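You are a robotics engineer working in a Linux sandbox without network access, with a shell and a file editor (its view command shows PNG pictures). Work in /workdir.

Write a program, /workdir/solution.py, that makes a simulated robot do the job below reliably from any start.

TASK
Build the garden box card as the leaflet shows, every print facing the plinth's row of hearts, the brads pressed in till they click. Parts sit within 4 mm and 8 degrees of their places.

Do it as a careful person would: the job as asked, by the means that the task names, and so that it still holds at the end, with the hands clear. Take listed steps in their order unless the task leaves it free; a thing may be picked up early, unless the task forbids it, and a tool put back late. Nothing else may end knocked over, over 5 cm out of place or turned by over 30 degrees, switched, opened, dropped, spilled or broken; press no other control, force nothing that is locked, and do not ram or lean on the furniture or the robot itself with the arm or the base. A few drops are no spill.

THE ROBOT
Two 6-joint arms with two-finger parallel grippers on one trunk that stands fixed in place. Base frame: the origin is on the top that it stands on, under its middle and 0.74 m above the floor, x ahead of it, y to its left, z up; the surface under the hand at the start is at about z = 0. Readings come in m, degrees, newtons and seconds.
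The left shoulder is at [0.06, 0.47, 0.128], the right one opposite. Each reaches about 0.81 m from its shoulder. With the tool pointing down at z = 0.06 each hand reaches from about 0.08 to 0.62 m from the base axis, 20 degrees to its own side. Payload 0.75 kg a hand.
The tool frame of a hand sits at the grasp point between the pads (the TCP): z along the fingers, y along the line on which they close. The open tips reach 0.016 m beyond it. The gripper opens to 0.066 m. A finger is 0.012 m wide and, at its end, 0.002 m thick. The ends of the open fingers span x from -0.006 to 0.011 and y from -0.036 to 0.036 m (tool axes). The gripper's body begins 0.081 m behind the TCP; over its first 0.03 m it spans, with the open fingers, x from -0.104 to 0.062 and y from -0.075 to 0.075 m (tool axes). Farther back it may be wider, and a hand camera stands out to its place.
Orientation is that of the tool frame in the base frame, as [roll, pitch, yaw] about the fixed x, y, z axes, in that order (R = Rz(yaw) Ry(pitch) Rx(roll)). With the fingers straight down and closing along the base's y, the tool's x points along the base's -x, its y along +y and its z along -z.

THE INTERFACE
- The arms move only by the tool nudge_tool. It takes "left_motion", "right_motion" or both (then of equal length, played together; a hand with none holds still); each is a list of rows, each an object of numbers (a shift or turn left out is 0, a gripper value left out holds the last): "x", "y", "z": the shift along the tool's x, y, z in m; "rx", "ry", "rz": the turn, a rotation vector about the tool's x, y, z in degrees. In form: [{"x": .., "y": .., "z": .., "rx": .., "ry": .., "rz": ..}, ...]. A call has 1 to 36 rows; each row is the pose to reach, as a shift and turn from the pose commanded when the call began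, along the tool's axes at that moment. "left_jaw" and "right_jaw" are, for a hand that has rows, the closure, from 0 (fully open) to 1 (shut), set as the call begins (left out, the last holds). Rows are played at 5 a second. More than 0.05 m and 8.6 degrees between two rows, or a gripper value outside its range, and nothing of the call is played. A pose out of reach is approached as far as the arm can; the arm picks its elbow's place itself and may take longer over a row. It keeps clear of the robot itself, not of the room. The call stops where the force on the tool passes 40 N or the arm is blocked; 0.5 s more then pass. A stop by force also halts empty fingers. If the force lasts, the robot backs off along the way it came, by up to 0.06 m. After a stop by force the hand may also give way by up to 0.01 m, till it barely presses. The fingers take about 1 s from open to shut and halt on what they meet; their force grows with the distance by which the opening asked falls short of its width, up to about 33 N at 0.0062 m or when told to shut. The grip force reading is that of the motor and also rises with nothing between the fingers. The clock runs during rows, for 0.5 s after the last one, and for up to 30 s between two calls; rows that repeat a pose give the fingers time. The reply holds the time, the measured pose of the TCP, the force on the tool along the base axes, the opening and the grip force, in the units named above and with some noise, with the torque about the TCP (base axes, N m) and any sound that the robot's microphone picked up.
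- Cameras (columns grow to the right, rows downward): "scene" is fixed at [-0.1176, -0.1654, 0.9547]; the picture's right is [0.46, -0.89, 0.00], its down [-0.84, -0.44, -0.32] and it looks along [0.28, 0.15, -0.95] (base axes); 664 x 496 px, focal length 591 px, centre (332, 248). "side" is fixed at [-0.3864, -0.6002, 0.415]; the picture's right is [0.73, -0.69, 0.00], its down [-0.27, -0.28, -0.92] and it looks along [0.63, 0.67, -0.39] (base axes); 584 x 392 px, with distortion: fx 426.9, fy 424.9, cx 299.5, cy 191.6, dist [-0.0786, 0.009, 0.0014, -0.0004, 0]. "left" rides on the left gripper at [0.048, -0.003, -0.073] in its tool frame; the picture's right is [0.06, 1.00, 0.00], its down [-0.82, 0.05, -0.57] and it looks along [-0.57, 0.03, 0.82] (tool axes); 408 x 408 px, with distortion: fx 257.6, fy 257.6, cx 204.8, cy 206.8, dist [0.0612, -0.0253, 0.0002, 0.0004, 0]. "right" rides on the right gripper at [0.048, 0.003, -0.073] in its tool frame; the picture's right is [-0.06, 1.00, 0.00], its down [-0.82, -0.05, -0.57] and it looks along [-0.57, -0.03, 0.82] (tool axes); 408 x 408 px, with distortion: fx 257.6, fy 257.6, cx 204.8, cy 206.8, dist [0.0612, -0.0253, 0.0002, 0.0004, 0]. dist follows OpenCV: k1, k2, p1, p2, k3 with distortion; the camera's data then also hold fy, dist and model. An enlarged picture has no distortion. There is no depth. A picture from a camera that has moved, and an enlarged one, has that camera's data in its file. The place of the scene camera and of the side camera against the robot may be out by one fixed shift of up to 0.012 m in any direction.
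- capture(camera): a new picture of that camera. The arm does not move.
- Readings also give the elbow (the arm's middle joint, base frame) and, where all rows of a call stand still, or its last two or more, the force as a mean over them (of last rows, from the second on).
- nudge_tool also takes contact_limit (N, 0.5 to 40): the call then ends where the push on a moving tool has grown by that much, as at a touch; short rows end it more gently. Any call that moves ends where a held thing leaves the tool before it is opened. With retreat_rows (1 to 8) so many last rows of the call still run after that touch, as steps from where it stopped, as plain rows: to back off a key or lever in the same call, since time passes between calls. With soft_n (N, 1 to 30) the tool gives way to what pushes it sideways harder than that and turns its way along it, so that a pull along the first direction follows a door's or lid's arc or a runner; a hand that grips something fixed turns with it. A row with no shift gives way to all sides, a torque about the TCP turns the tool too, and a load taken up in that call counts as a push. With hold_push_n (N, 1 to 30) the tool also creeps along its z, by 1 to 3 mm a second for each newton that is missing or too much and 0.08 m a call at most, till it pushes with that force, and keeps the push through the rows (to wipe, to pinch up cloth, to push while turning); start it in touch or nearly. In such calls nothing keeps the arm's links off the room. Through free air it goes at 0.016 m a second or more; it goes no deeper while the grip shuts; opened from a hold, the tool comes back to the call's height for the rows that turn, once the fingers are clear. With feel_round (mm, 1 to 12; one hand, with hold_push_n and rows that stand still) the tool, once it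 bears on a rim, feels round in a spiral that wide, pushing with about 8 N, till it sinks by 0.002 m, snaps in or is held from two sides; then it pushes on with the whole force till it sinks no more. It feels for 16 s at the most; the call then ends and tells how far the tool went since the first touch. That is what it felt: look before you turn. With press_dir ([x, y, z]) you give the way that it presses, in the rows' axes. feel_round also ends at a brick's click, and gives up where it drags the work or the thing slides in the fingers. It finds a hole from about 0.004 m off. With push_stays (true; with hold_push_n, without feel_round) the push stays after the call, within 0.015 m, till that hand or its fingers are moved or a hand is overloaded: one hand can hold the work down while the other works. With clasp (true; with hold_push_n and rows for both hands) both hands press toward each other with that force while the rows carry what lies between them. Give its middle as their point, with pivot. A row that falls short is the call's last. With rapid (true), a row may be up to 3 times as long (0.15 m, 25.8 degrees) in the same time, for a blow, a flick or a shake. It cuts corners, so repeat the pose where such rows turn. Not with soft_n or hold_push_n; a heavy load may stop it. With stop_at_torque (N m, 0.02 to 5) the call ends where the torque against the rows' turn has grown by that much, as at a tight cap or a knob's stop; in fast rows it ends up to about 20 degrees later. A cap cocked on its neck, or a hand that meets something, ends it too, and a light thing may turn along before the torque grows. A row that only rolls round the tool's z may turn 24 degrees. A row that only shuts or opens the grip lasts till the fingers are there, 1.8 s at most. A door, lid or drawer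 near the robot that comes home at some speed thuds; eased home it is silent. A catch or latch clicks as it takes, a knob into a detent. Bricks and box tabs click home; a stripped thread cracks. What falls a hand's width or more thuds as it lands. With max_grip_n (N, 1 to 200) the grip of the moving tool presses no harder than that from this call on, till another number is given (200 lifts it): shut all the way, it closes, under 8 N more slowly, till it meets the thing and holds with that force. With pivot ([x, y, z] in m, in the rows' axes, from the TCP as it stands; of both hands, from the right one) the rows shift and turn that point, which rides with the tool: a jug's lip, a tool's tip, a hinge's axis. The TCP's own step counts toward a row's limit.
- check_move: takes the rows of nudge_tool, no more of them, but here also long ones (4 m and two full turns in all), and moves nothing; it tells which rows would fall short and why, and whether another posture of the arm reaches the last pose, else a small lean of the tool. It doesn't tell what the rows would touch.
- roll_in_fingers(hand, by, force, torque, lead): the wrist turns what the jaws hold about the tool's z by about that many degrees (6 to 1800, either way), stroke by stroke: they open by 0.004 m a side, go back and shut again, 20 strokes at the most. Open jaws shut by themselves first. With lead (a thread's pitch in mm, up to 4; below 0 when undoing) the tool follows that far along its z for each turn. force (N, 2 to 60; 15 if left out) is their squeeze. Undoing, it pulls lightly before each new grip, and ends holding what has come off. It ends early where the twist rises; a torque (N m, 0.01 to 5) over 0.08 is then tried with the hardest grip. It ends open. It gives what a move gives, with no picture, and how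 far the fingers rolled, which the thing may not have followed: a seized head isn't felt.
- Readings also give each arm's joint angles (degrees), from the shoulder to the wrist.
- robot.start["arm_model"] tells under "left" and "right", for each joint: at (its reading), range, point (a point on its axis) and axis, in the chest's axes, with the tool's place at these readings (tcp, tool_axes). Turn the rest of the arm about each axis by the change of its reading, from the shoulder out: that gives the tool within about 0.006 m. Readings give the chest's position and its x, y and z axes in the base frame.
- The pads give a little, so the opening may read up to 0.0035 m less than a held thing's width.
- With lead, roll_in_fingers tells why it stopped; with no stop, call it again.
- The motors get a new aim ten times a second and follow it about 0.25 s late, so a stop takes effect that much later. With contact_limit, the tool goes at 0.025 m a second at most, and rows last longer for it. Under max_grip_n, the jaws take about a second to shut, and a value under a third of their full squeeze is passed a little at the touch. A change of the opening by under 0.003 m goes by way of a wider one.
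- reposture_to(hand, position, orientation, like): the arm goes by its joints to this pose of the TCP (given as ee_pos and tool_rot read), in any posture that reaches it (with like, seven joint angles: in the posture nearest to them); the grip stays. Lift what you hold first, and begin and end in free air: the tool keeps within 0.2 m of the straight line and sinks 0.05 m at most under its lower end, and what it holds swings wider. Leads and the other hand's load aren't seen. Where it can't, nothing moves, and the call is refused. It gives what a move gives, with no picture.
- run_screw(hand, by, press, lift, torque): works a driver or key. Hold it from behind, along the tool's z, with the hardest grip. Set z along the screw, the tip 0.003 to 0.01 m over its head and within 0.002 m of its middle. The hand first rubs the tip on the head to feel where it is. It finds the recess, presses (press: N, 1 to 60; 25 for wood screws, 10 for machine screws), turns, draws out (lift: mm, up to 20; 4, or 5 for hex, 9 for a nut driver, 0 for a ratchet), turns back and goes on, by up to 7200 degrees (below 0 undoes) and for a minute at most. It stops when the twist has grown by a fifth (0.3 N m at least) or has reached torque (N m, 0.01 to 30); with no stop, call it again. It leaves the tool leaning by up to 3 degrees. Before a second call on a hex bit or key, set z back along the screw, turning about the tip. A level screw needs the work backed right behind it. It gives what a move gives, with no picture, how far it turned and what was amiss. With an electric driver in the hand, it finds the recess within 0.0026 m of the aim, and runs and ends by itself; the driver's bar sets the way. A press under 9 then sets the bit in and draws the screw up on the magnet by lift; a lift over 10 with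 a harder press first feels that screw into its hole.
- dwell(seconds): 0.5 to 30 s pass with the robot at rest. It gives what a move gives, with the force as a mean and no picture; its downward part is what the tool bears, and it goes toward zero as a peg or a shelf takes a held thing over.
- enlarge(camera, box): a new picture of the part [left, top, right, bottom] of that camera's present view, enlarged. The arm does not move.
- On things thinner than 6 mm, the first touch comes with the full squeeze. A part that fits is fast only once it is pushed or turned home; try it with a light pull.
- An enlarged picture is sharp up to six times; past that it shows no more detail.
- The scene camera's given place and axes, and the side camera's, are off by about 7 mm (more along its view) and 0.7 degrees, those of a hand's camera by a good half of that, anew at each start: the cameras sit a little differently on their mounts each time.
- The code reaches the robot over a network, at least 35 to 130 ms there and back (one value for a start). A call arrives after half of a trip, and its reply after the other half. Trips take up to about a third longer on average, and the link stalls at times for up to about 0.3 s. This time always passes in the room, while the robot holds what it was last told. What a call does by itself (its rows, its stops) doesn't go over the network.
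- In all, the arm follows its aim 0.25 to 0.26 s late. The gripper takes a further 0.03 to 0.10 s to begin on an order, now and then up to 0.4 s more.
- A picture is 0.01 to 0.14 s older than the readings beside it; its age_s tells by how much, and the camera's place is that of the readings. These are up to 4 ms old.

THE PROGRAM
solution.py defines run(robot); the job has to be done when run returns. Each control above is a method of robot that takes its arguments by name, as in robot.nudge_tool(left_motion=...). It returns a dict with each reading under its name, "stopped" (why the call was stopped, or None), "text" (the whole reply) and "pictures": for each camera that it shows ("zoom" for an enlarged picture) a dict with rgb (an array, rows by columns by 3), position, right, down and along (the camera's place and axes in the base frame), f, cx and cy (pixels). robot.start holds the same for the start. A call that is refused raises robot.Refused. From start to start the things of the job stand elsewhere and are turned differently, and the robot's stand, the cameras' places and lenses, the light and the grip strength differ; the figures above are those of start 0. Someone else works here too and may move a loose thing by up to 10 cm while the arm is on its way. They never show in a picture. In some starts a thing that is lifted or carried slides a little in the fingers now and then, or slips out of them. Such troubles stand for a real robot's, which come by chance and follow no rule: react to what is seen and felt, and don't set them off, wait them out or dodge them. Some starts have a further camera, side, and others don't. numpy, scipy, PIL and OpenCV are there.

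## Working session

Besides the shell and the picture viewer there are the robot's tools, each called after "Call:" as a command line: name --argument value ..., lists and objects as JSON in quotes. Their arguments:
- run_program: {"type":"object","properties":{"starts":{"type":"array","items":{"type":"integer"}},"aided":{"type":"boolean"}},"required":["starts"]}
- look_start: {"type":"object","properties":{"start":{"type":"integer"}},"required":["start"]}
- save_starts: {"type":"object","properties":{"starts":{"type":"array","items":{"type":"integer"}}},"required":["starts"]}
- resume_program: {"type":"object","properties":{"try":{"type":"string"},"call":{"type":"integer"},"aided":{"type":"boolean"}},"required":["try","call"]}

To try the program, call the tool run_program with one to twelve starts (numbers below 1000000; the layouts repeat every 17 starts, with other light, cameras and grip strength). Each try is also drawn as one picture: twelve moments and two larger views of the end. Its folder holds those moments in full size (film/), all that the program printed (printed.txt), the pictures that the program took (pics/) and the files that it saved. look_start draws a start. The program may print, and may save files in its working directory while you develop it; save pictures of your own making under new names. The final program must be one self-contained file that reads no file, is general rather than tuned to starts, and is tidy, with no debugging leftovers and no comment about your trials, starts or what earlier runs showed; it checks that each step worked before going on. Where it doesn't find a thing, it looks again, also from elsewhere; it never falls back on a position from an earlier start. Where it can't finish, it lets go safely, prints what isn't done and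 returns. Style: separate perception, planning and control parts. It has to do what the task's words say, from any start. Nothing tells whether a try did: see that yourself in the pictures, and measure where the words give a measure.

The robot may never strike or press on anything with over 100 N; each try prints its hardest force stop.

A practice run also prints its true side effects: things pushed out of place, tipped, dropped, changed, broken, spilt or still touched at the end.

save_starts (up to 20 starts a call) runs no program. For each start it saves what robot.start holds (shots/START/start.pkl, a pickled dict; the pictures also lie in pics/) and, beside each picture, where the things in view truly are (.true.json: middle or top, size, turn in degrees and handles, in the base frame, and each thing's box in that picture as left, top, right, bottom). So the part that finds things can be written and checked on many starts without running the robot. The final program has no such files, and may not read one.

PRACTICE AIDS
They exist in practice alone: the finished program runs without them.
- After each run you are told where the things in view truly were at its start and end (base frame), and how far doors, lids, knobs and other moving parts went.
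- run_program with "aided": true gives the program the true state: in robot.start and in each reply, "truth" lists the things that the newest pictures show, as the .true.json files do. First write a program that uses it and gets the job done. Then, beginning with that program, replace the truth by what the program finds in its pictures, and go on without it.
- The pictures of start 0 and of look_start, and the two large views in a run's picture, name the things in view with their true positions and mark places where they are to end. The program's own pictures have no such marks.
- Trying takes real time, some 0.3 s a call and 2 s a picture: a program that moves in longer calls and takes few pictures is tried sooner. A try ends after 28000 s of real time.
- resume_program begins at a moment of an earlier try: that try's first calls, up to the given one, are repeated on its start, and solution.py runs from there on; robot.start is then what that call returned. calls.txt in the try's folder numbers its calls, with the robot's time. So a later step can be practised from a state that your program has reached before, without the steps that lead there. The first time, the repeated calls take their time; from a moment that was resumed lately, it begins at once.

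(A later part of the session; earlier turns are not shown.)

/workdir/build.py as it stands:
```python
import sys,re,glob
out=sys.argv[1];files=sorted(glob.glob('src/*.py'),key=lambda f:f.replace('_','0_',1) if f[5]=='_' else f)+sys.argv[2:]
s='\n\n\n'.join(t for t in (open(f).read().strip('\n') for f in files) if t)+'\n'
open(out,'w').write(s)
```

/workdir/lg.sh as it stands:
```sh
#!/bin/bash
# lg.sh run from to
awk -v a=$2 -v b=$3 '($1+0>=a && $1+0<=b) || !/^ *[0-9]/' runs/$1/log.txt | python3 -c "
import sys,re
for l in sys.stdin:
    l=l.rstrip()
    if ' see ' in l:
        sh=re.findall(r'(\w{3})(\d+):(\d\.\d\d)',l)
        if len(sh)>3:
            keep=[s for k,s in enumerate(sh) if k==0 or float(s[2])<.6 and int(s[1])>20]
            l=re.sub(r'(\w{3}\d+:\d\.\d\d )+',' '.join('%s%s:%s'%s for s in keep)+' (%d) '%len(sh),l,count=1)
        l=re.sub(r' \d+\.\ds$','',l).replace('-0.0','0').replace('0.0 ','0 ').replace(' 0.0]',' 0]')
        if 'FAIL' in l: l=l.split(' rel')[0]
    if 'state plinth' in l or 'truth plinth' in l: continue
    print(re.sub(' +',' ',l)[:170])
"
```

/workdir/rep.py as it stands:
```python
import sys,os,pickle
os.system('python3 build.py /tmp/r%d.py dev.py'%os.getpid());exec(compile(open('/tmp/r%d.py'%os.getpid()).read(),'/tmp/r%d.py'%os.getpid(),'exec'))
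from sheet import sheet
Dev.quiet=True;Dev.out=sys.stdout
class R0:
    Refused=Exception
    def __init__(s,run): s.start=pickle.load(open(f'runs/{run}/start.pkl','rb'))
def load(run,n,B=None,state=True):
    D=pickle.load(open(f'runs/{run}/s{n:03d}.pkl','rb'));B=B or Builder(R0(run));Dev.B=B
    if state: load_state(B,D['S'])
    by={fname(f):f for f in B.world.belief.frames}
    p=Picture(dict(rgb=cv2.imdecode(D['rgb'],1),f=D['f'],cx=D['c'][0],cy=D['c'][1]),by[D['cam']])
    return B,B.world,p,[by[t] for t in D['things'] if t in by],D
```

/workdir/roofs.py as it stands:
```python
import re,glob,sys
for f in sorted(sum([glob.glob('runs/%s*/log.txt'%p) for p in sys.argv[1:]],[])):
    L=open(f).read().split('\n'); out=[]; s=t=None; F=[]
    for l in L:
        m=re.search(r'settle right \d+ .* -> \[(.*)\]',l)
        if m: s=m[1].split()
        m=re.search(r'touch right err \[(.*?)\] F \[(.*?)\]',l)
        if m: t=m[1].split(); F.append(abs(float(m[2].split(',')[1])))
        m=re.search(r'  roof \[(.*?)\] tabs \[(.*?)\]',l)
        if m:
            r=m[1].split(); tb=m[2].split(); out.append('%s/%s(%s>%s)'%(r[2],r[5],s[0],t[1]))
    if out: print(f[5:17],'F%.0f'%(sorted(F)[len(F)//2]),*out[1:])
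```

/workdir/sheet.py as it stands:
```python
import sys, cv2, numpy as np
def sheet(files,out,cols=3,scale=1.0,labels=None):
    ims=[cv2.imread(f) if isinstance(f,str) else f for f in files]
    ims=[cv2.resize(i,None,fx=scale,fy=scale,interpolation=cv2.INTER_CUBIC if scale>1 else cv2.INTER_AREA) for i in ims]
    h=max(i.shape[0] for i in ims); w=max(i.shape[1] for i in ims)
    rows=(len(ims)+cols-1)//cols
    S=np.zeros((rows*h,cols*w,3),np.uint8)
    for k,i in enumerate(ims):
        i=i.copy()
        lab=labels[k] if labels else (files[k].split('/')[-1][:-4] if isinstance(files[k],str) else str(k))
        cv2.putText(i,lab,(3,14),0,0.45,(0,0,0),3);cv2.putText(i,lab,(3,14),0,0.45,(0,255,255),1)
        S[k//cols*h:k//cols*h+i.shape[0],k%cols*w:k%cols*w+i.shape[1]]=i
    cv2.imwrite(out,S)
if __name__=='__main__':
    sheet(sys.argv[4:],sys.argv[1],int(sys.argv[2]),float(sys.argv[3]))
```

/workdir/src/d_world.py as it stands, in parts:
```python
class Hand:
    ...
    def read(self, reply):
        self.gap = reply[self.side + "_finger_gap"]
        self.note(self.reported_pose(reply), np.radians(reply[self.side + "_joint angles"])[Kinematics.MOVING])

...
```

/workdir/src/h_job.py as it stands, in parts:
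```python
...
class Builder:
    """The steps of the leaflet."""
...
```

Call:
run_program --starts '[22,13,7,18,21,26,27,29,31,33]' --aided true

```text
start 22: the program ran to its end; ended at 832 s after 515 calls; force stops 0; side effects: none; picture: runs/024_start22/film.png
truly, at the start (base frame, m): slotted plinth middle [0.149, 0.048, 0.009], turned -74.0 degrees; sky panel middle [0.17, 0.265, 0.065], turned -90.0 degrees; tree cut-out middle [0.244, -0.263, 0.057], turned -89.0 degrees; cloud cut-out middle [0.245, -0.333, 0.058], turned -89.0 degrees; sun cut-out middle [0.243, -0.193, 0.062], turned -89.0 degrees; hill strip middle [0.129, 0.265, 0.038], turned -90.0 degrees; pink flower cut-out middle [0.191, -0.29, 0.041], turned -89.0 degrees; orange flower cut-out middle [0.192, -0.342, 0.044], turned -89.0 degrees; butterfly cut-out middle [0.19, -0.238, 0.047], turned -89.0 degrees; red flower cut-out middle [0.189, -0.186, 0.039], turned -89.0 degrees; meadow strip middle [0.087, 0.265, 0.028], turned -90.0 degrees; hello banner middle [0.045, 0.265, 0.022], turned -90.0 degrees; dotted side wall middle [0.213, 0.265, 0.071], turned -90.0 degrees; dotted side wall middle [0.255, 0.265, 0.071], turned -90.0 degrees; roof strip middle [0.104, -0.265, 0.03], turned -89.0 degrees; pink brad middle [0.298, -0.195, 0.009], turned -168.0 degrees
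truly, at the end (base frame, m): slotted plinth middle [0.175, 0.056, 0.009], turned -90.0 degrees; sky panel middle [0.228, 0.056, 0.063], turned -90.0 degrees; tree cut-out middle [0.207, 0.1, 0.055], turned -90.0 degrees; cloud cut-out middle [0.202, -0.136, 0.001], turned -92.0 degrees; sun cut-out middle [0.206, 0.012, 0.06], turned -90.0 degrees; hill strip middle [0.186, 0.056, 0.036], turned -90.0 degrees; pink flower cut-out middle [0.165, 0.107, 0.039], turned -90.0 degrees; orange flower cut-out middle [0.164, 0.073, 0.042], turned -90.0 degrees; butterfly cut-out middle [0.182, -0.233, 0.021], turned -24.0 degrees; red flower cut-out middle [0.207, -0.104, 0.001], turned -114.0 degrees; meadow strip middle [0.097, 0.167, 0.035], turned -91.0 degrees; hello banner middle [0.12, 0.056, 0.02], turned -90.0 degrees; dotted side wall middle [0.176, 0.13, 0.069], turned 180.0 degrees; dotted side wall middle [0.175, -0.018, 0.069], turned 180.0 degrees; roof strip middle [0.176, 0.056, 0.128], turned -90.0 degrees; pink brad middle [0.298, -0.195, 0.009], turned -168.0 degrees
end 515 832 950

start 13: the program ran to its end; ended at 209 s after 105 calls; force stops 0; side effects: none; picture: runs/024_start13/film.png
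truly, at the start (base frame, m): slotted plinth middle [0.217, 0.003, 0.009], turned 89.0 degrees; sky panel middle [0.15, 0.269, 0.065], turned -91.0 degrees; tree cut-out middle [0.254, -0.255, 0.057], turned -90.0 degrees; cloud cut-out middle [0.254, -0.325, 0.058], turned -90.0 degrees; sun cut-out middle [0.254, -0.185, 0.062], turned -90.0 degrees; hill strip middle [0.109, 0.27, 0.038], turned -91.0 degrees; pink flower cut-out middle [0.2, -0.281, 0.041], turned -90.0 degrees; orange flower cut-out middle [0.2, -0.333, 0.044], turned -90.0 degrees; butterfly cut-out middle [0.2, -0.229, 0.047], turned -90.0 degrees; red flower cut-out middle [0.2, -0.177, 0.039], turned -90.0 degrees; meadow strip middle [0.067, 0.271, 0.028], turned -91.0 degrees; hello banner middle [0.025, 0.271, 0.022], turned -91.0 degrees; dotted side wall middle [0.193, 0.269, 0.071], turned -91.0 degrees; dotted side wall middle [0.235, 0.268, 0.071], turned -91.0 degrees; roof strip middle [0.114, -0.255, 0.03], turned -90.0 degrees; pink brad middle [0.32, -0.121, 0.009], turned -4.0 degrees
truly, at the end (base frame, m): slotted plinth middle [0.191, 0.058, 0.009], turned -90.0 degrees; sky panel middle [0.156, 0.07, 0.019], turned -89.0 degrees; tree cut-out middle [0.222, -0.256, 0.057], turned -99.0 degrees; cloud cut-out middle [0.254, -0.325, 0.058], turned -90.0 degrees; sun cut-out middle [0.254, -0.185, 0.062], turned -90.0 degrees; hill strip middle [0.109, 0.27, 0.038], turned -91.0 degrees; pink flower cut-out middle [0.198, -0.281, 0.041], turned -90.0 degrees; orange flower cut-out middle [0.2, -0.333, 0.044], turned -90.0 degrees; butterfly cut-out middle [0.198, -0.229, 0.047], turned -90.0 degrees; red flower cut-out middle [0.2, -0.177, 0.039], turned -90.0 degrees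; meadow strip middle [0.067, 0.271, 0.028], turned -91.0 degrees; hello banner middle [0.025, 0.271, 0.022], turned -91.0 degrees; dotted side wall middle [0.193, 0.269, 0.071], turned -91.0 degrees; dotted side wall middle [0.235, 0.268, 0.071], turned -91.0 degrees; roof strip middle [0.114, -0.255, 0.03], turned -90.0 degrees; pink brad middle [0.32, -0.121, 0.009], turned -4.0 degrees
FAILED tree Lost('the plinth is not where it was')
end 105 209 223

start 7: the program ran to its end; ended at 1041 s after 650 calls; force stops 0; side effects: none; picture: runs/024_start7/film.png
truly, at the start (base frame, m): slotted plinth middle [0.201, 0.049, 0.009], turned 141.0 degrees; sky panel middle [0.162, 0.258, 0.065], turned -93.0 degrees; tree cut-out middle [0.249, -0.268, 0.057], turned -88.0 degrees; cloud cut-out middle [0.251, -0.338, 0.058], turned -88.0 degrees; sun cut-out middle [0.246, -0.198, 0.062], turned -88.0 degrees; hill strip middle [0.122, 0.26, 0.038], turned -93.0 degrees; pink flower cut-out middle [0.196, -0.296, 0.041], turned -88.0 degrees; orange flower cut-out middle [0.198, -0.348, 0.044], turned -88.0 degrees; butterfly cut-out middle [0.194, -0.244, 0.047], turned -88.0 degrees; red flower cut-out middle [0.192, -0.192, 0.039], turned -88.0 degrees; meadow strip middle [0.08, 0.262, 0.028], turned -93.0 degrees; hello banner middle [0.038, 0.265, 0.022], turned -93.0 degrees; dotted side wall middle [0.206, 0.256, 0.071], turned -93.0 degrees; dotted side wall middle [0.248, 0.253, 0.071], turned -93.0 degrees; roof strip middle [0.109, -0.273, 0.03], turned -88.0 degrees; pink brad middle [0.222, -0.112, 0.009], turned -76.0 degrees
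truly, at the end (base frame, m): slotted plinth middle [0.191, 0.069, 0.009], turned -92.0 degrees; sky panel middle [0.287, 0.085, 0.014], turned -93.0 degrees; tree cut-out middle [0.248, -0.287, 0.057], turned -87.0 degrees; cloud cut-out middle [0.224, 0.068, 0.056], turned -92.0 degrees; sun cut-out middle [0.223, 0.024, 0.06], turned -92.0 degrees; hill strip middle [0.202, 0.069, 0.036], turned -92.0 degrees; pink flower cut-out middle [0.182, 0.121, 0.039], turned -92.0 degrees; orange flower cut-out middle [0.181, 0.086, 0.042], turned -92.0 degrees; butterfly cut-out middle [0.179, 0.053, 0.045], turned -93.0 degrees; red flower cut-out middle [0.221, -0.057, 0.001], turned -89.0 degrees; meadow strip middle [0.106, 0.141, 0.031], turned -91.0 degrees; hello banner middle [0.136, 0.072, 0.02], turned -92.0 degrees; dotted side wall middle [0.191, 0.204, 0.021], turned 171.0 degrees; dotted side wall middle [0.189, -0.004, 0.069], turned 178.0 degrees; roof strip middle [0.108, -0.253, 0.03], turned -87.0 degrees; pink brad middle [0.222, -0.112, 0.009], turned -76.0 degrees
FAILED roof Trouble("the roof does not go over the walls' tabs")
end 650 1041 1258

start 18: the program ran to its end; ended at 430 s after 285 calls; force stops 0; side effects: none; picture: runs/024_start18/film.png
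truly, at the start (base frame, m): slotted plinth middle [0.2, 0.042, 0.009], turned 38.0 degrees; sky panel middle [0.159, 0.256, 0.065], turned -86.0 degrees; tree cut-out middle [0.248, -0.257, 0.057], turned -87.0 degrees; cloud cut-out middle [0.251, -0.326, 0.058], turned -87.0 degrees; sun cut-out middle [0.245, -0.187, 0.062], turned -87.0 degrees; hill strip middle [0.118, 0.253, 0.038], turned -86.0 degrees; pink flower cut-out middle [0.195, -0.285, 0.041], turned -87.0 degrees; orange flower cut-out middle [0.198, -0.337, 0.044], turned -87.0 degrees; butterfly cut-out middle [0.193, -0.233, 0.047], turned -87.0 degrees; red flower cut-out middle [0.19, -0.181, 0.039], turned -87.0 degrees; meadow strip middle [0.076, 0.25, 0.028], turned -86.0 degrees; hello banner middle [0.034, 0.247, 0.022], turned -86.0 degrees; dotted side wall middle [0.202, 0.259, 0.071], turned -86.0 degrees; dotted side wall middle [0.244, 0.262, 0.071], turned -86.0 degrees; roof strip middle [0.108, -0.263, 0.03], turned -87.0 degrees; pink brad middle [0.25, -0.413, 0.009], turned -30.0 degrees
truly, at the end (base frame, m): slotted plinth middle [0.187, 0.057, 0.009], turned -90.0 degrees; sky panel middle [0.282, 0.075, 0.014], turned -89.0 degrees; tree cut-out middle [0.168, 0.097, 0.019], turned -116.0 degrees; cloud cut-out middle [0.22, 0.057, 0.056], turned -90.0 degrees; sun cut-out middle [0.22, 0.013, 0.06], turned -90.0 degrees; hill strip middle [0.118, 0.254, 0.038], turned -86.0 degrees; pink flower cut-out middle [0.195, -0.285, 0.041], turned -87.0 degrees; orange flower cut-out middle [0.198, -0.337, 0.044], turned -87.0 degrees; butterfly cut-out middle [0.193, -0.233, 0.047], turned -87.0 degrees; red flower cut-out middle [0.19, -0.181, 0.039], turned -87.0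 degrees; meadow strip middle [0.076, 0.25, 0.028], turned -86.0 degrees; hello banner middle [0.034, 0.247, 0.022], turned -86.0 degrees; dotted side wall middle [0.202, 0.259, 0.071], turned -86.0 degrees; dotted side wall middle [0.244, 0.262, 0.071], turned -86.0 degrees; roof strip middle [0.108, -0.263, 0.03], turned -87.0 degrees; pink brad middle [0.25, -0.413, 0.009], turned -30.0 degrees
FAILED hill Trouble('the hill does not go into its slot')
end 285 430 546

start 21: the program ran to its end; ended at 786 s after 483 calls; force stops 0; side effects: none; picture: runs/024_start21/film.png
truly, at the start (base frame, m): slotted plinth middle [0.215, 0.03, 0.009], turned 74.0 degrees; sky panel middle [0.167, 0.272, 0.065], turned -87.0 degrees; tree cut-out middle [0.253, -0.257, 0.057], turned -90.0 degrees; cloud cut-out middle [0.254, -0.327, 0.058], turned -90.0 degrees; sun cut-out middle [0.253, -0.187, 0.062], turned -90.0 degrees; hill strip middle [0.126, 0.27, 0.038], turned -87.0 degrees; pink flower cut-out middle [0.2, -0.283, 0.041], turned -90.0 degrees; orange flower cut-out middle [0.2, -0.335, 0.044], turned -90.0 degrees; butterfly cut-out middle [0.199, -0.231, 0.047], turned -90.0 degrees; red flower cut-out middle [0.199, -0.179, 0.039], turned -90.0 degrees; meadow strip middle [0.084, 0.268, 0.028], turned -87.0 degrees; hello banner middle [0.042, 0.266, 0.022], turned -87.0 degrees; dotted side wall middle [0.21, 0.274, 0.071], turned -87.0 degrees; dotted side wall middle [0.252, 0.276, 0.071], turned -87.0 degrees; roof strip middle [0.113, -0.258, 0.03], turned -90.0 degrees; pink brad middle [-0.003, 0.138, 0.009], turned -119.0 degrees
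truly, at the end (base frame, m): slotted plinth middle [0.188, 0.063, 0.009], turned -90.0 degrees; sky panel middle [0.243, 0.063, 0.063], turned -90.0 degrees; tree cut-out middle [0.317, -0.22, 0.017], turned -91.0 degrees; cloud cut-out middle [0.253, -0.292, 0.021], turned -79.0 degrees; sun cut-out middle [0.221, 0.019, 0.06], turned -90.0 degrees; hill strip middle [0.199, 0.063, 0.036], turned -89.0 degrees; pink flower cut-out middle [0.177, 0.114, 0.039], turned -89.0 degrees; orange flower cut-out middle [0.162, -0.332, 0.021], turned -95.0 degrees; butterfly cut-out middle [0.177, 0.045, 0.045], turned -89.0 degrees; red flower cut-out middle [0.178, 0.012, 0.037], turned -90.0 degrees; meadow strip middle [0.155, 0.063, 0.026], turned -90.0 degrees; hello banner middle [0.133, 0.063, 0.02], turned -89.0 degrees; dotted side wall middle [0.187, 0.137, 0.069], turned -180.0 degrees; dotted side wall middle [0.189, -0.011, 0.069], turned -179.0 degrees; roof strip middle [0.189, 0.063, 0.128], turned 91.0 degrees; pink brad middle [-0.003, 0.138, 0.009], turned -119.0 degrees
end 483 786 933

start 26: the program ran to its end; ended at 915 s after 525 calls; force stops 0; side effects: none; picture: runs/024_start26/film.png
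truly, at the start (base frame, m): slotted plinth middle [0.222, 0.046, 0.009], turned -171.0 degrees; sky panel middle [0.15, 0.261, 0.065], turned -89.0 degrees; tree cut-out middle [0.254, -0.255, 0.057], turned -90.0 degrees; cloud cut-out middle [0.254, -0.325, 0.058], turned -90.0 degrees; sun cut-out middle [0.254, -0.185, 0.062], turned -90.0 degrees; hill strip middle [0.11, 0.26, 0.038], turned -89.0 degrees; pink flower cut-out middle [0.2, -0.281, 0.041], turned -90.0 degrees; orange flower cut-out middle [0.2, -0.333, 0.044], turned -90.0 degrees; butterfly cut-out middle [0.2, -0.229, 0.047], turned -90.0 degrees; red flower cut-out middle [0.2, -0.177, 0.039], turned -90.0 degrees; meadow strip middle [0.068, 0.259, 0.028], turned -89.0 degrees; hello banner middle [0.026, 0.258, 0.022], turned -89.0 degrees; dotted side wall middle [0.194, 0.262, 0.071], turned -89.0 degrees; dotted side wall middle [0.236, 0.263, 0.071], turned -89.0 degrees; roof strip middle [0.114, -0.255, 0.03], turned -90.0 degrees; pink brad middle [0.308, -0.121, 0.009], turned 56.0 degrees
truly, at the end (base frame, m): slotted plinth middle [0.185, 0.059, 0.009], turned -90.0 degrees; sky panel middle [0.24, 0.058, 0.063], turned -90.0 degrees; tree cut-out middle [0.225, -0.04, 0.009], turned -100.0 degrees; cloud cut-out middle [0.214, -0.127, 0.001], turned -88.0 degrees; sun cut-out middle [0.218, 0.015, 0.06], turned -90.0 degrees; hill strip middle [0.196, 0.059, 0.036], turned -90.0 degrees; pink flower cut-out middle [0.174, 0.11, 0.039], turned -90.0 degrees; orange flower cut-out middle [0.174, 0.076, 0.042], turned -90.0 degrees; butterfly cut-out middle [0.104, 0.034, 0.013], turned -155.0 degrees; red flower cut-out middle [0.174, 0.008, 0.037], turned -91.0 degrees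; meadow strip middle [0.152, 0.059, 0.026], turned -90.0 degrees; hello banner middle [0.084, 0.124, 0.003], turned -57.0 degrees; dotted side wall middle [0.185, 0.133, 0.069], turned 179.0 degrees; dotted side wall middle [0.184, -0.015, 0.069], turned 180.0 degrees; roof strip middle [0.185, 0.06, 0.128], turned 90.0 degrees; pink brad middle [0.308, -0.121, 0.009], turned 56.0 degrees
end 525 915 1037

start 27: the program ran to its end; ended at 182 s after 83 calls; force stops 0; side effects: wd plinth is still touched; picture: runs/024_start27/film.png
truly, at the start (base frame, m): slotted plinth middle [0.218, -0.014, 0.009], turned 103.0 degrees; sky panel middle [0.155, 0.271, 0.065], turned -89.0 degrees; tree cut-out middle [0.254, -0.255, 0.057], turned -90.0 degrees; cloud cut-out middle [0.254, -0.325, 0.058], turned -90.0 degrees; sun cut-out middle [0.254, -0.185, 0.062], turned -90.0 degrees; hill strip middle [0.115, 0.271, 0.038], turned -89.0 degrees; pink flower cut-out middle [0.2, -0.281, 0.041], turned -90.0 degrees; orange flower cut-out middle [0.2, -0.333, 0.044], turned -90.0 degrees; butterfly cut-out middle [0.2, -0.229, 0.047], turned -90.0 degrees; red flower cut-out middle [0.2, -0.177, 0.039], turned -90.0 degrees; meadow strip middle [0.073, 0.27, 0.028], turned -89.0 degrees; hello banner middle [0.031, 0.269, 0.022], turned -89.0 degrees; dotted side wall middle [0.199, 0.272, 0.071], turned -89.0 degrees; dotted side wall middle [0.241, 0.273, 0.071], turned -89.0 degrees; roof strip middle [0.114, -0.255, 0.03], turned -90.0 degrees; pink brad middle [0.122, -0.111, 0.009], turned 26.0 degrees
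truly, at the end (base frame, m): slotted plinth middle [0.228, 0.268, 0.249], turned 100.0 degrees; sky panel middle [0.155, 0.271, 0.065], turned -89.0 degrees; tree cut-out middle [0.254, -0.255, 0.057], turned -90.0 degrees; cloud cut-out middle [0.254, -0.325, 0.058], turned -90.0 degrees; sun cut-out middle [0.254, -0.185, 0.062], turned -90.0 degrees; hill strip middle [0.115, 0.271, 0.038], turned -89.0 degrees; pink flower cut-out middle [0.2, -0.281, 0.041], turned -90.0 degrees; orange flower cut-out middle [0.2, -0.333, 0.044], turned -90.0 degrees; butterfly cut-out middle [0.2, -0.229, 0.047], turned -90.0 degrees; red flower cut-out middle [0.2, -0.177, 0.039], turned -90.0 degrees; meadow strip middle [0.073, 0.27, 0.028], turned -89.0 degrees; hello banner middle [0.031, 0.269, 0.022], turned -89.0 degrees; dotted side wall middle [0.199, 0.272, 0.071], turned -89.0 degrees; dotted side wall middle [0.241, 0.273, 0.071], turned -89.0 degrees; roof strip middle [0.114, -0.255, 0.03], turned -90.0 degrees; pink brad middle [0.122, -0.111, 0.009], turned 26.0 degrees
FAILED turning the plinth Unreachable('no allowed posture')
end 83 182 189

start 29: the program ran to its end; ended at 328 s after 192 calls; force stops 1, the hardest at 47 N; side effects: none; picture: runs/024_start29/film.png
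truly, at the start (base frame, m): slotted plinth middle [0.207, 0.023, 0.009], turned 39.0 degrees; sky panel middle [0.173, 0.25, 0.065], turned -88.0 degrees; tree cut-out middle [0.254, -0.255, 0.057], turned -90.0 degrees; cloud cut-out middle [0.254, -0.325, 0.058], turned -90.0 degrees; sun cut-out middle [0.254, -0.185, 0.062], turned -90.0 degrees; hill strip middle [0.133, 0.249, 0.038], turned -88.0 degrees; pink flower cut-out middle [0.2, -0.281, 0.041], turned -90.0 degrees; orange flower cut-out middle [0.2, -0.333, 0.044], turned -90.0 degrees; butterfly cut-out middle [0.2, -0.229, 0.047], turned -90.0 degrees; red flower cut-out middle [0.2, -0.177, 0.039], turned -90.0 degrees; meadow strip middle [0.091, 0.247, 0.028], turned -88.0 degrees; hello banner middle [0.049, 0.246, 0.022], turned -88.0 degrees; dotted side wall middle [0.217, 0.252, 0.071], turned -88.0 degrees; dotted side wall middle [0.259, 0.253, 0.071], turned -88.0 degrees; roof strip middle [0.114, -0.255, 0.03], turned -90.0 degrees; pink brad middle [0.284, -0.395, 0.009], turned -24.0 degrees
truly, at the end (base frame, m): slotted plinth middle [0.189, 0.059, 0.009], turned -90.0 degrees; sky panel middle [0.165, 0.208, 0.051], turned -84.0 degrees; tree cut-out middle [0.222, 0.103, 0.055], turned -90.0 degrees; cloud cut-out middle [0.222, 0.059, 0.056], turned -90.0 degrees; sun cut-out middle [0.222, 0.015, 0.06], turned -90.0 degrees; hill strip middle [0.131, 0.248, 0.038], turned -88.0 degrees; pink flower cut-out middle [0.2, -0.281, 0.041], turned -90.0 degrees; orange flower cut-out middle [0.2, -0.333, 0.044], turned -90.0 degrees; butterfly cut-out middle [0.2, -0.229, 0.047], turned -90.0 degrees; red flower cut-out middle [0.2, -0.177, 0.039], turned -90.0 degrees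; meadow strip middle [0.091, 0.247, 0.028], turned -88.0 degrees; hello banner middle [0.049, 0.246, 0.022], turned -88.0 degrees; dotted side wall middle [0.217, 0.252, 0.071], turned -88.0 degrees; dotted side wall middle [0.259, 0.253, 0.071], turned -88.0 degrees; roof strip middle [0.114, -0.255, 0.03], turned -90.0 degrees; pink brad middle [0.284, -0.395, 0.009], turned -24.0 degrees
FAILED hill Lost('the left rack is not where it was')
end 192 328 345

start 31: the program ran to its end; ended at 766 s after 446 calls; force stops 0; side effects: none; picture: runs/024_start31/film.png
truly, at the start (base frame, m): slotted plinth middle [0.22, 0.065, 0.009], turned 14.0 degrees; sky panel middle [0.152, 0.264, 0.065], turned -88.0 degrees; tree cut-out middle [0.254, -0.255, 0.057], turned -90.0 degrees; cloud cut-out middle [0.254, -0.325, 0.058], turned -90.0 degrees; sun cut-out middle [0.254, -0.185, 0.062], turned -90.0 degrees; hill strip middle [0.111, 0.262, 0.038], turned -88.0 degrees; pink flower cut-out middle [0.2, -0.281, 0.041], turned -90.0 degrees; orange flower cut-out middle [0.2, -0.333, 0.044], turned -90.0 degrees; butterfly cut-out middle [0.2, -0.229, 0.047], turned -90.0 degrees; red flower cut-out middle [0.2, -0.177, 0.039], turned -90.0 degrees; meadow strip middle [0.07, 0.26, 0.028], turned -88.0 degrees; hello banner middle [0.028, 0.258, 0.022], turned -88.0 degrees; dotted side wall middle [0.195, 0.265, 0.071], turned -88.0 degrees; dotted side wall middle [0.237, 0.267, 0.071], turned -88.0 degrees; roof strip middle [0.114, -0.255, 0.03], turned -90.0 degrees; pink brad middle [0.295, -0.349, 0.009], turned 140.0 degrees
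truly, at the end (base frame, m): slotted plinth middle [0.191, 0.058, 0.009], turned -87.0 degrees; sky panel middle [0.246, 0.061, 0.063], turned -87.0 degrees; tree cut-out middle [0.22, 0.103, 0.055], turned -87.0 degrees; cloud cut-out middle [0.224, 0.059, 0.056], turned -87.0 degrees; sun cut-out middle [0.226, 0.016, 0.06], turned -87.0 degrees; hill strip middle [0.202, 0.058, 0.036], turned -87.0 degrees; pink flower cut-out middle [0.178, 0.108, 0.039], turned -87.0 degrees; orange flower cut-out middle [0.179, 0.074, 0.042], turned -87.0 degrees; butterfly cut-out middle [0.124, 0.027, 0.019], turned -95.0 degrees; red flower cut-out middle [0.161, -0.102, 0.001], turned -89.0 degrees; meadow strip middle [0.096, 0.152, 0.033], turned -87.0 degrees; hello banner middle [0.137, 0.054, 0.031], turned -87.0 degrees; dotted side wall middle [0.195, 0.265, 0.071], turned -88.0 degrees; dotted side wall middle [0.237, 0.267, 0.071], turned -88.0 degrees; roof strip middle [0.114, -0.255, 0.03], turned -90.0 degrees; pink brad middle [0.295, -0.349, 0.009], turned 140.0 degrees
FAILED banner Unreachable('no allowed posture')
end 446 766 871

start 33: the program ran to its end; ended at 856 s after 517 calls; force stops 0; side effects: none; picture: runs/024_start33/film.png
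truly, at the start (base frame, m): slotted plinth middle [0.191, 0.042, 0.009], turned -23.0 degrees; sky panel middle [0.169, 0.269, 0.065], turned -90.0 degrees; tree cut-out middle [0.254, -0.255, 0.057], turned -90.0 degrees; cloud cut-out middle [0.254, -0.325, 0.058], turned -90.0 degrees; sun cut-out middle [0.254, -0.185, 0.062], turned -90.0 degrees; hill strip middle [0.129, 0.269, 0.038], turned -90.0 degrees; pink flower cut-out middle [0.2, -0.281, 0.041], turned -90.0 degrees; orange flower cut-out middle [0.2, -0.333, 0.044], turned -90.0 degrees; butterfly cut-out middle [0.2, -0.229, 0.047], turned -90.0 degrees; red flower cut-out middle [0.2, -0.177, 0.039], turned -90.0 degrees; meadow strip middle [0.087, 0.268, 0.028], turned -90.0 degrees; hello banner middle [0.045, 0.268, 0.022], turned -90.0 degrees; dotted side wall middle [0.213, 0.269, 0.071], turned -90.0 degrees; dotted side wall middle [0.255, 0.27, 0.071], turned -90.0 degrees; roof strip middle [0.114, -0.255, 0.03], turned -90.0 degrees; pink brad middle [0.188, -0.083, 0.009], turned -9.0 degrees
truly, at the end (base frame, m): slotted plinth middle [0.189, 0.053, 0.009], turned -90.0 degrees; sky panel middle [0.247, 0.053, 0.063], turned -90.0 degrees; tree cut-out middle [0.222, 0.097, 0.055], turned -90.0 degrees; cloud cut-out middle [0.27, -0.088, 0.014], turned -90.0 degrees; sun cut-out middle [0.222, 0.009, 0.06], turned -90.0 degrees; hill strip middle [0.2, 0.054, 0.036], turned -90.0 degrees; pink flower cut-out middle [0.238, -0.112, 0.012], turned -91.0 degrees; orange flower cut-out middle [0.178, 0.07, 0.042], turned -90.0 degrees; butterfly cut-out middle [0.178, 0.036, 0.045], turned -90.0 degrees; red flower cut-out middle [0.206, -0.154, 0.021], turned -168.0 degrees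; meadow strip middle [0.156, 0.053, 0.026], turned -90.0 degrees; hello banner middle [0.101, 0.115, 0.001], turned -92.0 degrees; dotted side wall middle [0.19, 0.127, 0.069], turned -180.0 degrees; dotted side wall middle [0.189, -0.021, 0.069], turned -180.0 degrees; roof strip middle [0.123, -0.17, 0.025], turned -48.0 degrees; pink brad middle [0.188, -0.083, 0.009], turned -9.0 degrees
end 517 856 975
```

```bash
cd /workdir && python3 roofs.py 024; ./lg.sh 024_start27 36 90 | head -70; tail -12 runs/024_start31/log.txt | cut -c1-160
```

```text
024_start21/ F1 10.1/10.7(-0.1>-0.3) 1.1/2.8(-0.1>-0.3)
024_start22/ F1 10.2/11.1(0.3>0.3) 8.9/8.8(0.3>0.3) 12.3/12.2(-0.4>-0.2) 0.9/8.8(-0.4>-0.2) 6.5/13.7(-0.0>-0.9) 0.6/8.6(-0.0>-0.9) 3.2/11.6(0.2>-0.0) 0.8/8.7(0.2>-0.0) 2.9/11.1(-0.0>-0.1) 0.8/0.7(-0.0>-0.1)
024_start26/ F1 12.3/12.4(0.4>-0.4) 7.4/7.5(0.4>-0.4) 11.8/11.8(0.3>-0.1) 4.8/6.2(0.3>-0.1)
024_start7/l F3 11.2/20.8(0.2>-1.6) 1.2/12.3(0.2>-1.6) 2.9/11.6(-0.1>1.3) -13.2/9.5(-0.1>1.3) 4.0/11.8(-0.2>0.9) -0.5/8.3(-0.2>0.9) 4.1/12.4(0.1>-0.2) -11.7/9.1(0.1>-0.2) 4.0/12.0(0.1>-0.1) -10.2/8.9(0.1>-0.1) 5.6/13.8(0.1>0.2) -9.0/9.0(0.1>0.2) 2.7/11.0(0.3>-0.8) -2.6/8.5(0.3>-0.8) 4.4/12.6(-0.2>0.3) -3.5/8.2(-0.2>0.3) 4.2/12.2(-0.3>-0.0) -8.5/8.9(-0.3>-0.0) 4.6/12.5(-0.3>1.8) -12.4/9.2(-0.3>1.8) 4.8/12.6(0.1>-0.7) -3.4/8.3(0.1>-0.7) 5.8/13.3(0.3>-1.1) -11.2/9.0(0.3>-1.1) 2.7/11.6(0.3>-2.0) -1.6/8.1(0.3>-2.0) 5.7/13.7(0.2>-2.2) -11.1/9.1(0.2>-2.2) 3.9/12.2(0.3>-0.5) -9.4/9.1(0.3>-0.5) 4.0/11.9(0.1>-0.9) -13.9/8.5(0.1>-0.9) 6.1/13.5(0.1>1.4) -10.1/8.8(0.1>1.4) 4.6/12.8(0.3>0.5) -11.7/8.6(0.3>0.5) 5.3/13.4(-0.2>-0.9) -2.3/8.2(-0.2>-0.9) 5.0/12.9(0.3>-1.4) -10.8/8.9(0.3>-1.4) 4.1/12.1(0.1>-0.3) -3.2/8.5(0.1>-0.3) 1.6/10.3(0.2>1.7) -4.0/8.4(0.2>1.7) 5.0/13.0(0.2>-0.9) 0.3/8.0(0.2>-0.9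) 4.6/13.1(-0.0>0.4)
 39 see 16 right -> brad 1 OK bra60:1.00 rel [0.8 -0.8 -0.2 0.2 -0.3 0] own [0.4 -0.5 0 0.2 -0.3 0]
 41 see 17 right -> brad 1 OK bra60:1.00 rel [-0.1 -0.2 0.1 0 -0.2 0] own [0 0 0 0 -0.2 0]
 42 settle right 1 [0.1 0.2 -3.9] -> [-0.7 -0.6 0.6]
 46 settle right 3 [-0.4 0.9 -0.8] -> [-0.0 -0.6 0.7]
 48 gap right [0.0] [16.2] 31.0
 49 touch right err [-0.5 -1.1 -2.7] F [0.4, 1.2, -2.0] gap 0.0162
 54 settle right 1 [-0.8 0.5 12.5] -> [-0.1 -0.9 -0.9]
 55 touch right err [-0.1 -1.0 1.0] F [-1.1, 0.6, 1.1] gap 0.0162
 56 gap right [31.0] [31.0] 0.1
 57 touch right err [0.0 0.4 2.2] F [0.2, 0.6, -2.6] gap 0.031
 63 see 18 left -> plinth OK pli574:0.85 rel [-0.2 -0.1 -0.3 0 0.1 0] own [0.2 0.1 0 0 0 0]
 65 see 19 left -> plinth OK pli416:0.85 rel [-0.1 0.2 -0.1 0 0 0] own [0.1 0 0 0 0 0]
 69 settle left 4 [-0.2 -0.8 3.7] -> [-0.1 -0.2 -0.1]
 70 touch left err [-0.2 0.0 -1.0] F [0.7, -1.3, 1.4] gap 0.0419
 72 gap left [0.0] [40.8] 27.8
 74 touch left err [2.4 -1.8 -0.2] F [2.0, -5.6, 0.9] gap 0.0408
 75 touch left err [-0.2 0.1 -0.1] F [-0.5, 2.1, -1.4] gap 0.0414
 75 Traceback (most recent call last):
 File "solution.py", line 2509, in run
 try: step(); status(B)
 ~~~~^^
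 File "solution.py", line 2360, in <lambda>
 yield "turning the plinth", lambda: self.insist(self.face_plinth)
 ~~~~~~~~~~~^^^^^^^^^^^^^^^^^^
 File "solution.py", line 1973, in insist
 return step(*arguments)
 File "solution.py", line 2068, in face_plinth
 self.lever_out(arm)
 ~~~~~~~~~~~~~~^^^^^
 File "solution.py", line 2095, in lever_out
 arm.move([rocked(0, 6, gap)], 2 * MM, touching=True)
 ~~~~~~~~^^^^^^^^^^^^^^^^^^^^^^^^^^^^^^^^^^^^^^^^^^^^
 File "solution.py", line 2453, in move
 _move(s, poses, step, **o)
 ~~~~~^^^^^^^^^^^^^^^^^^^^^
 File "solution.py", line 1653, in move
 self.follow(self.plan.line(poses, step), **options)
 ~~~~~~~~~~~~~~^^^^^^^^^^^^^
 File "solution.py", line 1192, in line
 path.append(self.solve(between(here, goal, (k + 1) / count), path[-1]))
 ~~~~~~~~~~^^^^^^^^^^^^^^^^^^^^^^^^^^^^^^^^^^^^^^^^^^^^^^^^
 File "solution.py", line 1174, in solve
 raise Unreachable("no allowed posture")
<run_path>.Unreachable: no allowed posture

 76 gap left [49.4] [41.4] 0.1
 77 touch left err [-0.3 3.0 -8.1] F [0.0, -0.6, -4.1] gap 0.0414
 79 gap right [39.0] [39.0] 0.1
 80 touch right err [-0.9 -0.8 -1.8] F [-0.9, -1.5, -2.0] gap 0.039
    self.follow(self.plan.line(poses, step), **options)
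                ~~~~~~~~~~~~~~^^^^^^^^^^^^^
  File "solution.py", line 1192, in line
    path.append(self.solve(between(here, goal, (k + 1) / count), path[-1]))
                ~~~~~~~~~~^^^^^^^^^^^^^^^^^^^^^^^^^^^^^^^^^^^^^^^^^^^^^^^^
  File "solution.py", line 1174, in solve
    raise Unreachable("no allowed posture")
<run_path>.Unreachable: no allowed posture

 441   gap left [9.3] [8.6] 0.0
 442   gap right [66.0] [65.9] 0.0
 443   touch right err [0.2 -0.1 -3.0] F [-1.0, 0.5, -2.6] gap 0.0659
```

```bash
cd /workdir && for r in 024_start22 024_start26; do n=$(grep "== roof" runs/$r/log.txt | awk '{print $1}'); ./lg.sh $r $((n+16)) $((n+75)) | grep "roof \[\|settle\|wall OK\|wall FAIL\|roof OK" | sed 's/ rel .* own/ own/' | head -64; done; grep -A14 "Traceback" runs/024_start31/log.txt | grep -v "\^\|~" | cut -c1-140;  python3 - <<E
exec(open('rep.py').read())
for r,n in (('024_start27',75),('024_start31',440)):
  B=Builder(R0(r));f=open('runs/%s/joints.pkl'%r,'rb')
  while True:
    try: d=pickle.load(f)
    except EOFError: break
    if n-3<=d['call']<=n+1: print(d['call'],d['side'],np.degrees(d['q0']).round(),np.degrees(d['q']).round())
print(np.degrees(B.world.hands['left'].kinematics.limits).round())
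E
```

```text
 472 see 134 right -> roof OK roo120:0.98 own [0.2 -0.1 -5.6 0 -0.6 0]
 472 see 135 right -> left wall FAIL 
 472 see 136 right -> right wall FAIL 
 473 see 138 left -> roof OK roo107:0.92 own [0 0 -0.1 -0.1 0.2 0]
 473 see 139 left -> left wall OK lef85:0.80 own [0 0 0 -0.1 0 0]
 473 see 140 left -> right wall OK rig174:0.88 own [0 0 0 -0.1 0 0]
 473 roof [-0.7 3.8 20.3 -0.7 3.9 20.9] tabs [0.0 -0.1 -0.4 0.5]
 475 see 142 left -> roof OK roo114:0.94 own [0 0 0 0 0 0]
 475 see 143 left -> left wall OK lef56:0.75 own [0 0 0 -0.1 0 0]
 475 see 144 left -> right wall OK rig144:0.89 own [0 0 0 -0.1 0 0]
 481 settle right 6 [-0.4 1.4 -0.1] -> [0.3 -0.3 -0.9]
 481 roof [-0.1 0.3 10.2 -0.1 0.3 11.1] tabs [0.1 -0.1 -0.4 0.5]
 484 see 146 left -> roof OK roo116:0.91 own [-0.2 0 0.2 0 0.3 0]
 484 see 147 left -> left wall OK lef53:0.91 own [0 0 0 0.7 0 0]
 484 see 148 left -> right wall OK rig141:0.93 own [0 0 0 -0.8 0 0]
 484 roof [-2.5 -0.4 8.9 -2.5 -0.3 8.8] tabs [-1.4 -0.1 -1.7 0.5]
 486 see 150 left -> roof OK roo114:0.95 own [0.1 0 0 0 0 0]
 486 see 151 left -> left wall OK lef55:0.80 own [0 0 0 -0.2 0 0]
 486 see 152 left -> right wall OK rig144:0.92 own [0 0 0 0 0 0]
 488 settle right 2 [-1.2 0.7 -0.4] -> [-0.4 -0.1 0.2]
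 488 roof [-0.6 0.3 12.3 -0.6 0.4 12.2] tabs [0.2 -0.1 -0.3 0.5]
 491 see 154 left -> roof OK roo112:0.88 own [0 0 0.1 0.1 -2.6 0]
 491 see 155 left -> left wall FAIL lef58:0.69
 491 see 156 left -> right wall OK rig141:0.91 own [0 0 0 -1.0 0 0]
 491 roof [-1.1 0.2 0.9 -1.3 0.7 8.8] tabs [0.1 -0.1 -2.3 0.5]
 493 see 158 left -> roof OK roo110:0.87 own [0 0 0 0 0 0]
 493 see 159 left -> left wall FAIL lef48:0.65
 493 see 160 left -> right wall OK rig146:0.88 own [0 0 0 0 0 0]
 495 settle right 2 [-1.1 -0.0 1.6] -> [-0.0 0.5 1.8]
 495 roof [-0.2 -0.3 6.5 -0.3 1.0 13.7] tabs [0.1 -0.1 -0.2 0.5]
 498 see 162 left -> roof OK roo114:0.87 own [0.1 0 0 0 0 0]
 498 see 163 left -> left wall FAIL lef59:0.69
 498 see 164 left -> right wall OK rig144:0.89 own [0 0 0 -0.4 0 0]
 498 roof [-2.6 0.4 0.6 -2.8 1.8 8.6] tabs [0.1 -0.1 -1.0 0.5]
 500 see 166 left -> roof OK roo110:0.90 own [0 0 0 0 0.1 0]
 500 see 167 left -> left wall OK lef59:0.71 own [0 0 0 -0.1 0 0]
 500 see 168 left -> right wall OK rig145:0.90 own [0 0 0 0.2 0 0]
 501 settle right 1 [-1.3 0.8 -1.3] -> [0.2 0.0 -0.4]
 501 roof [1.3 0.4 3.2 1.1 0.6 11.6] tabs [0.1 -0.1 0.3 0.5]
 504 see 170 left -> roof OK roo113:0.85 own [-0.4 0 0 0 -0.1 0]
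 504 see 171 left -> left wall OK lef59:0.86 own [0 0 0 1.0 0 0]
 504 see 172 left -> right wall OK rig140:0.91 own [0 0 0 -1.3 0 0]
 504 roof [-1.6 0.0 0.8 -1.8 0.2 8.7] tabs [-2.2 -0.1 -2.7 0.5]
 506 see 174 left -> roof OK roo112:0.85 own [0.2 0 0 0 0 0]
 506 see 175 left -> left wall OK lef60:0.78 own [0 0 0 0.8 0 0]
 506 see 176 left -> right wall OK rig146:0.88 own [0 0 0 0.1 0 0]
 507 settle right 1 [-2.5 0.6 -0.7] -> [-0.0 -0.5 -0.9]
 507 roof [-0.3 -0.4 2.9 -0.5 0.0 11.1] tabs [-1.8 -0.1 0.1 0.5]
 510 see 178 left -> roof OK roo122:0.94 own [0.4 0 0.1 0 3.6 0]
 510 see 179 left -> left wall OK lef59:0.78 own [0 0 0 0.3 0 0]
 510 see 180 left -> right wall OK rig142:0.88 own [0 0 0 -0.2 0 0]
 510 roof [-0.4 0.0 0.8 -0.4 0.5 0.7] tabs [-0.7 -0.1 -0.5 0.5]
 510 settle right 0 [-0.4 0.0 -0.7 -0.4 0.5 -0.8] -> [-0.4 0.0 -0.7 -0.4 0.5 -0.8]
 515 see 182 left -> left wall FAIL lef69:0.62
 515 see 183 left -> right wall OK rig160:0.86 own [0 0 0 -0.1 0 0]
 515 see 184 left -> roof OK roo157:0.92 own [-0.3 0 0 0 0 0]
 515 offset roof [-0.3 0.7 0.5 0.3 0.1 0.3]
 495 see 140 right -> roof OK roo118:0.99 own [-0.8 0.4 0.5 0.6 0.2 -0.1]
 495 see 141 right -> left wall FAIL 
 495 see 142 right -> right wall FAIL 
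 496 see 144 left -> roof OK roo108:0.93 own [0 0 -0.1 0.2 0.1 0]
 496 see 145 left -> left wall OK lef81:0.84 own [0 0 0 -0.2 0 0]
 496 see 146 left -> right wall OK rig168:0.87 own [-0.1 0 0 0.3 0 0]
 496 roof [0.9 -0.6 17.8 0.9 -1.4 19.7] tabs [0.2 -0.2 0.5 -0.2]
 498 see 148 left -> roof OK roo120:0.89 own [0.1 0 0 0.1 0 0]
 498 see 149 left -> left wall OK lef54:0.87 own [0 0 0 -0.2 0 0]
 498 see 150 left -> right wall OK rig138:0.86 own [0 0 0 0.3 0 0]
 503 settle right 5 [0.9 0.5 -1.5] -> [0.4 -0.6 0.4]
 503 roof [0.9 -0.8 12.3 0.9 -0.8 12.4] tabs [0.2 -0.2 0.5 -0.2]
 506 see 152 left -> roof OK roo122:0.99 own [0 0 -0.3 0 0.4 0]
 506 see 153 left -> left wall OK lef50:0.86 own [0 0 0 0.4 0 0]
 506 see 154 left -> right wall OK rig132:0.86 own [0 0 0 -0.4 0 0]
 506 roof [1.1 -1.3 7.4 1.1 -1.3 7.5] tabs [-1.1 -0.2 -1.0 -0.2]
 508 see 156 left -> roof OK roo120:0.99 own [0 0 0.1 0 0 0]
 508 see 157 left -> left wall OK lef56:0.79 own [0 0 0 0 0 0]
 508 see 158 left -> right wall OK rig142:0.92 own [0 0 0 0 0 0]
 514 settle right 6 [-0.8 0.3 0.2] -> [0.3 0.1 -0.2]
 514 roof [0.1 -0.1 11.8 0.1 0.2 11.8] tabs [-0.2 -0.2 -0.2 -0.2]
 517 see 160 left -> roof OK roo121:0.88 own [-0.1 0 0.3 0 0.1 0]
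 517 see 161 left -> left wall FAIL lef60:0.63
 517 see 162 left -> right wall OK rig132:0.92 own [0 0 0 0 0 0]
 517 roof [-1.3 0.0 4.8 -1.3 0.3 6.2] tabs [-0.4 -0.2 -0.2 -0.2]
 520 settle right 3 [-1.3 0.0 3.3 -1.3 0.3 4.7] -> [-0.3 -0.1 -0.1 -0.3 -0.0 -0.2]
 525 see 164 left -> left wall OK lef67:0.72 own [0 0 0 -0.1 0 0]
 525 see 165 left -> right wall OK rig147:0.86 own [0 0 0 -0.4 0 0]
 525 see 166 left -> roof OK roo157:0.92 own [-0.6 0 0 0.1 0 0]
 525 offset roof [-0.6 -0.1 0.2 0.7 -0.0 -0.0]
 440 Traceback (most recent call last):
  File "solution.py", line 2509, in run
    try: step(); status(B)
  File "solution.py", line 2549, in <lambda>
    if name in W.cards: yield name,lambda name=name:maybe(W.cards[name],lambda:B.build_card(W.cards[name]),.08 if 'wall' in name else .3)
  File "solution.py", line 2541, in maybe
    try: step()
  File "solution.py", line 2549, in <lambda>
    if name in W.cards: yield name,lambda name=name:maybe(W.cards[name],lambda:B.build_card(W.cards[name]),.08 if 'wall' in name else .3)
  File "solution.py", line 2182, in build_card
    self.seat_card(arm, card)
74 left [70. 37. 72.  3. 70. -4.] [ 73.  21.  99.   3.  58. 166.]
75 left [ 73.  21.  99.   3.  58. 166.] [ 73.  21.  99.   3.  58. 166.]
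437 left [ 81.  52.  53.  -2. 120.  -6.] [ 81.  52.  52.  -2. 121.  -5.]
438 left [ 81.  52.  52.  -2. 121.  -5.] [ 81.  52.  51.  -2. 121.  -6.]
[[-175.  175.]
 [-104.   70.]
 [   2.  178.]
 [-175.  175.]
 [-105.  126.]
 [-175.  175.]]
```

```bash
cd /workdir && python3 - <<'E'
exec(open('rep.py').read())
ims=[]
for run,n in (('024_start22',153),('024_start22',157),('024_start26',151),('024_start26',155)):
    B,W,p,things,D=load(run,n-1)
    B,W,p2,things,D=load(run,n,B)
    D0=pickle.load(open(f'runs/{run}/s{n-1:03d}.pkl','rb'))
    W.hands['left'].joints.reading=D0['S']['hands']['left'][0]
    im=cv2.resize(p.rgb[...,::-1],None,fx=2.4,fy=2.4,interpolation=cv2.INTER_CUBIC)
    ims.append(im[230:720])
cv2.imwrite('/tmp/a.png',np.vstack([np.hstack(ims[:2]),np.hstack(ims[2:])]))
E
```

```text
(no output)
```

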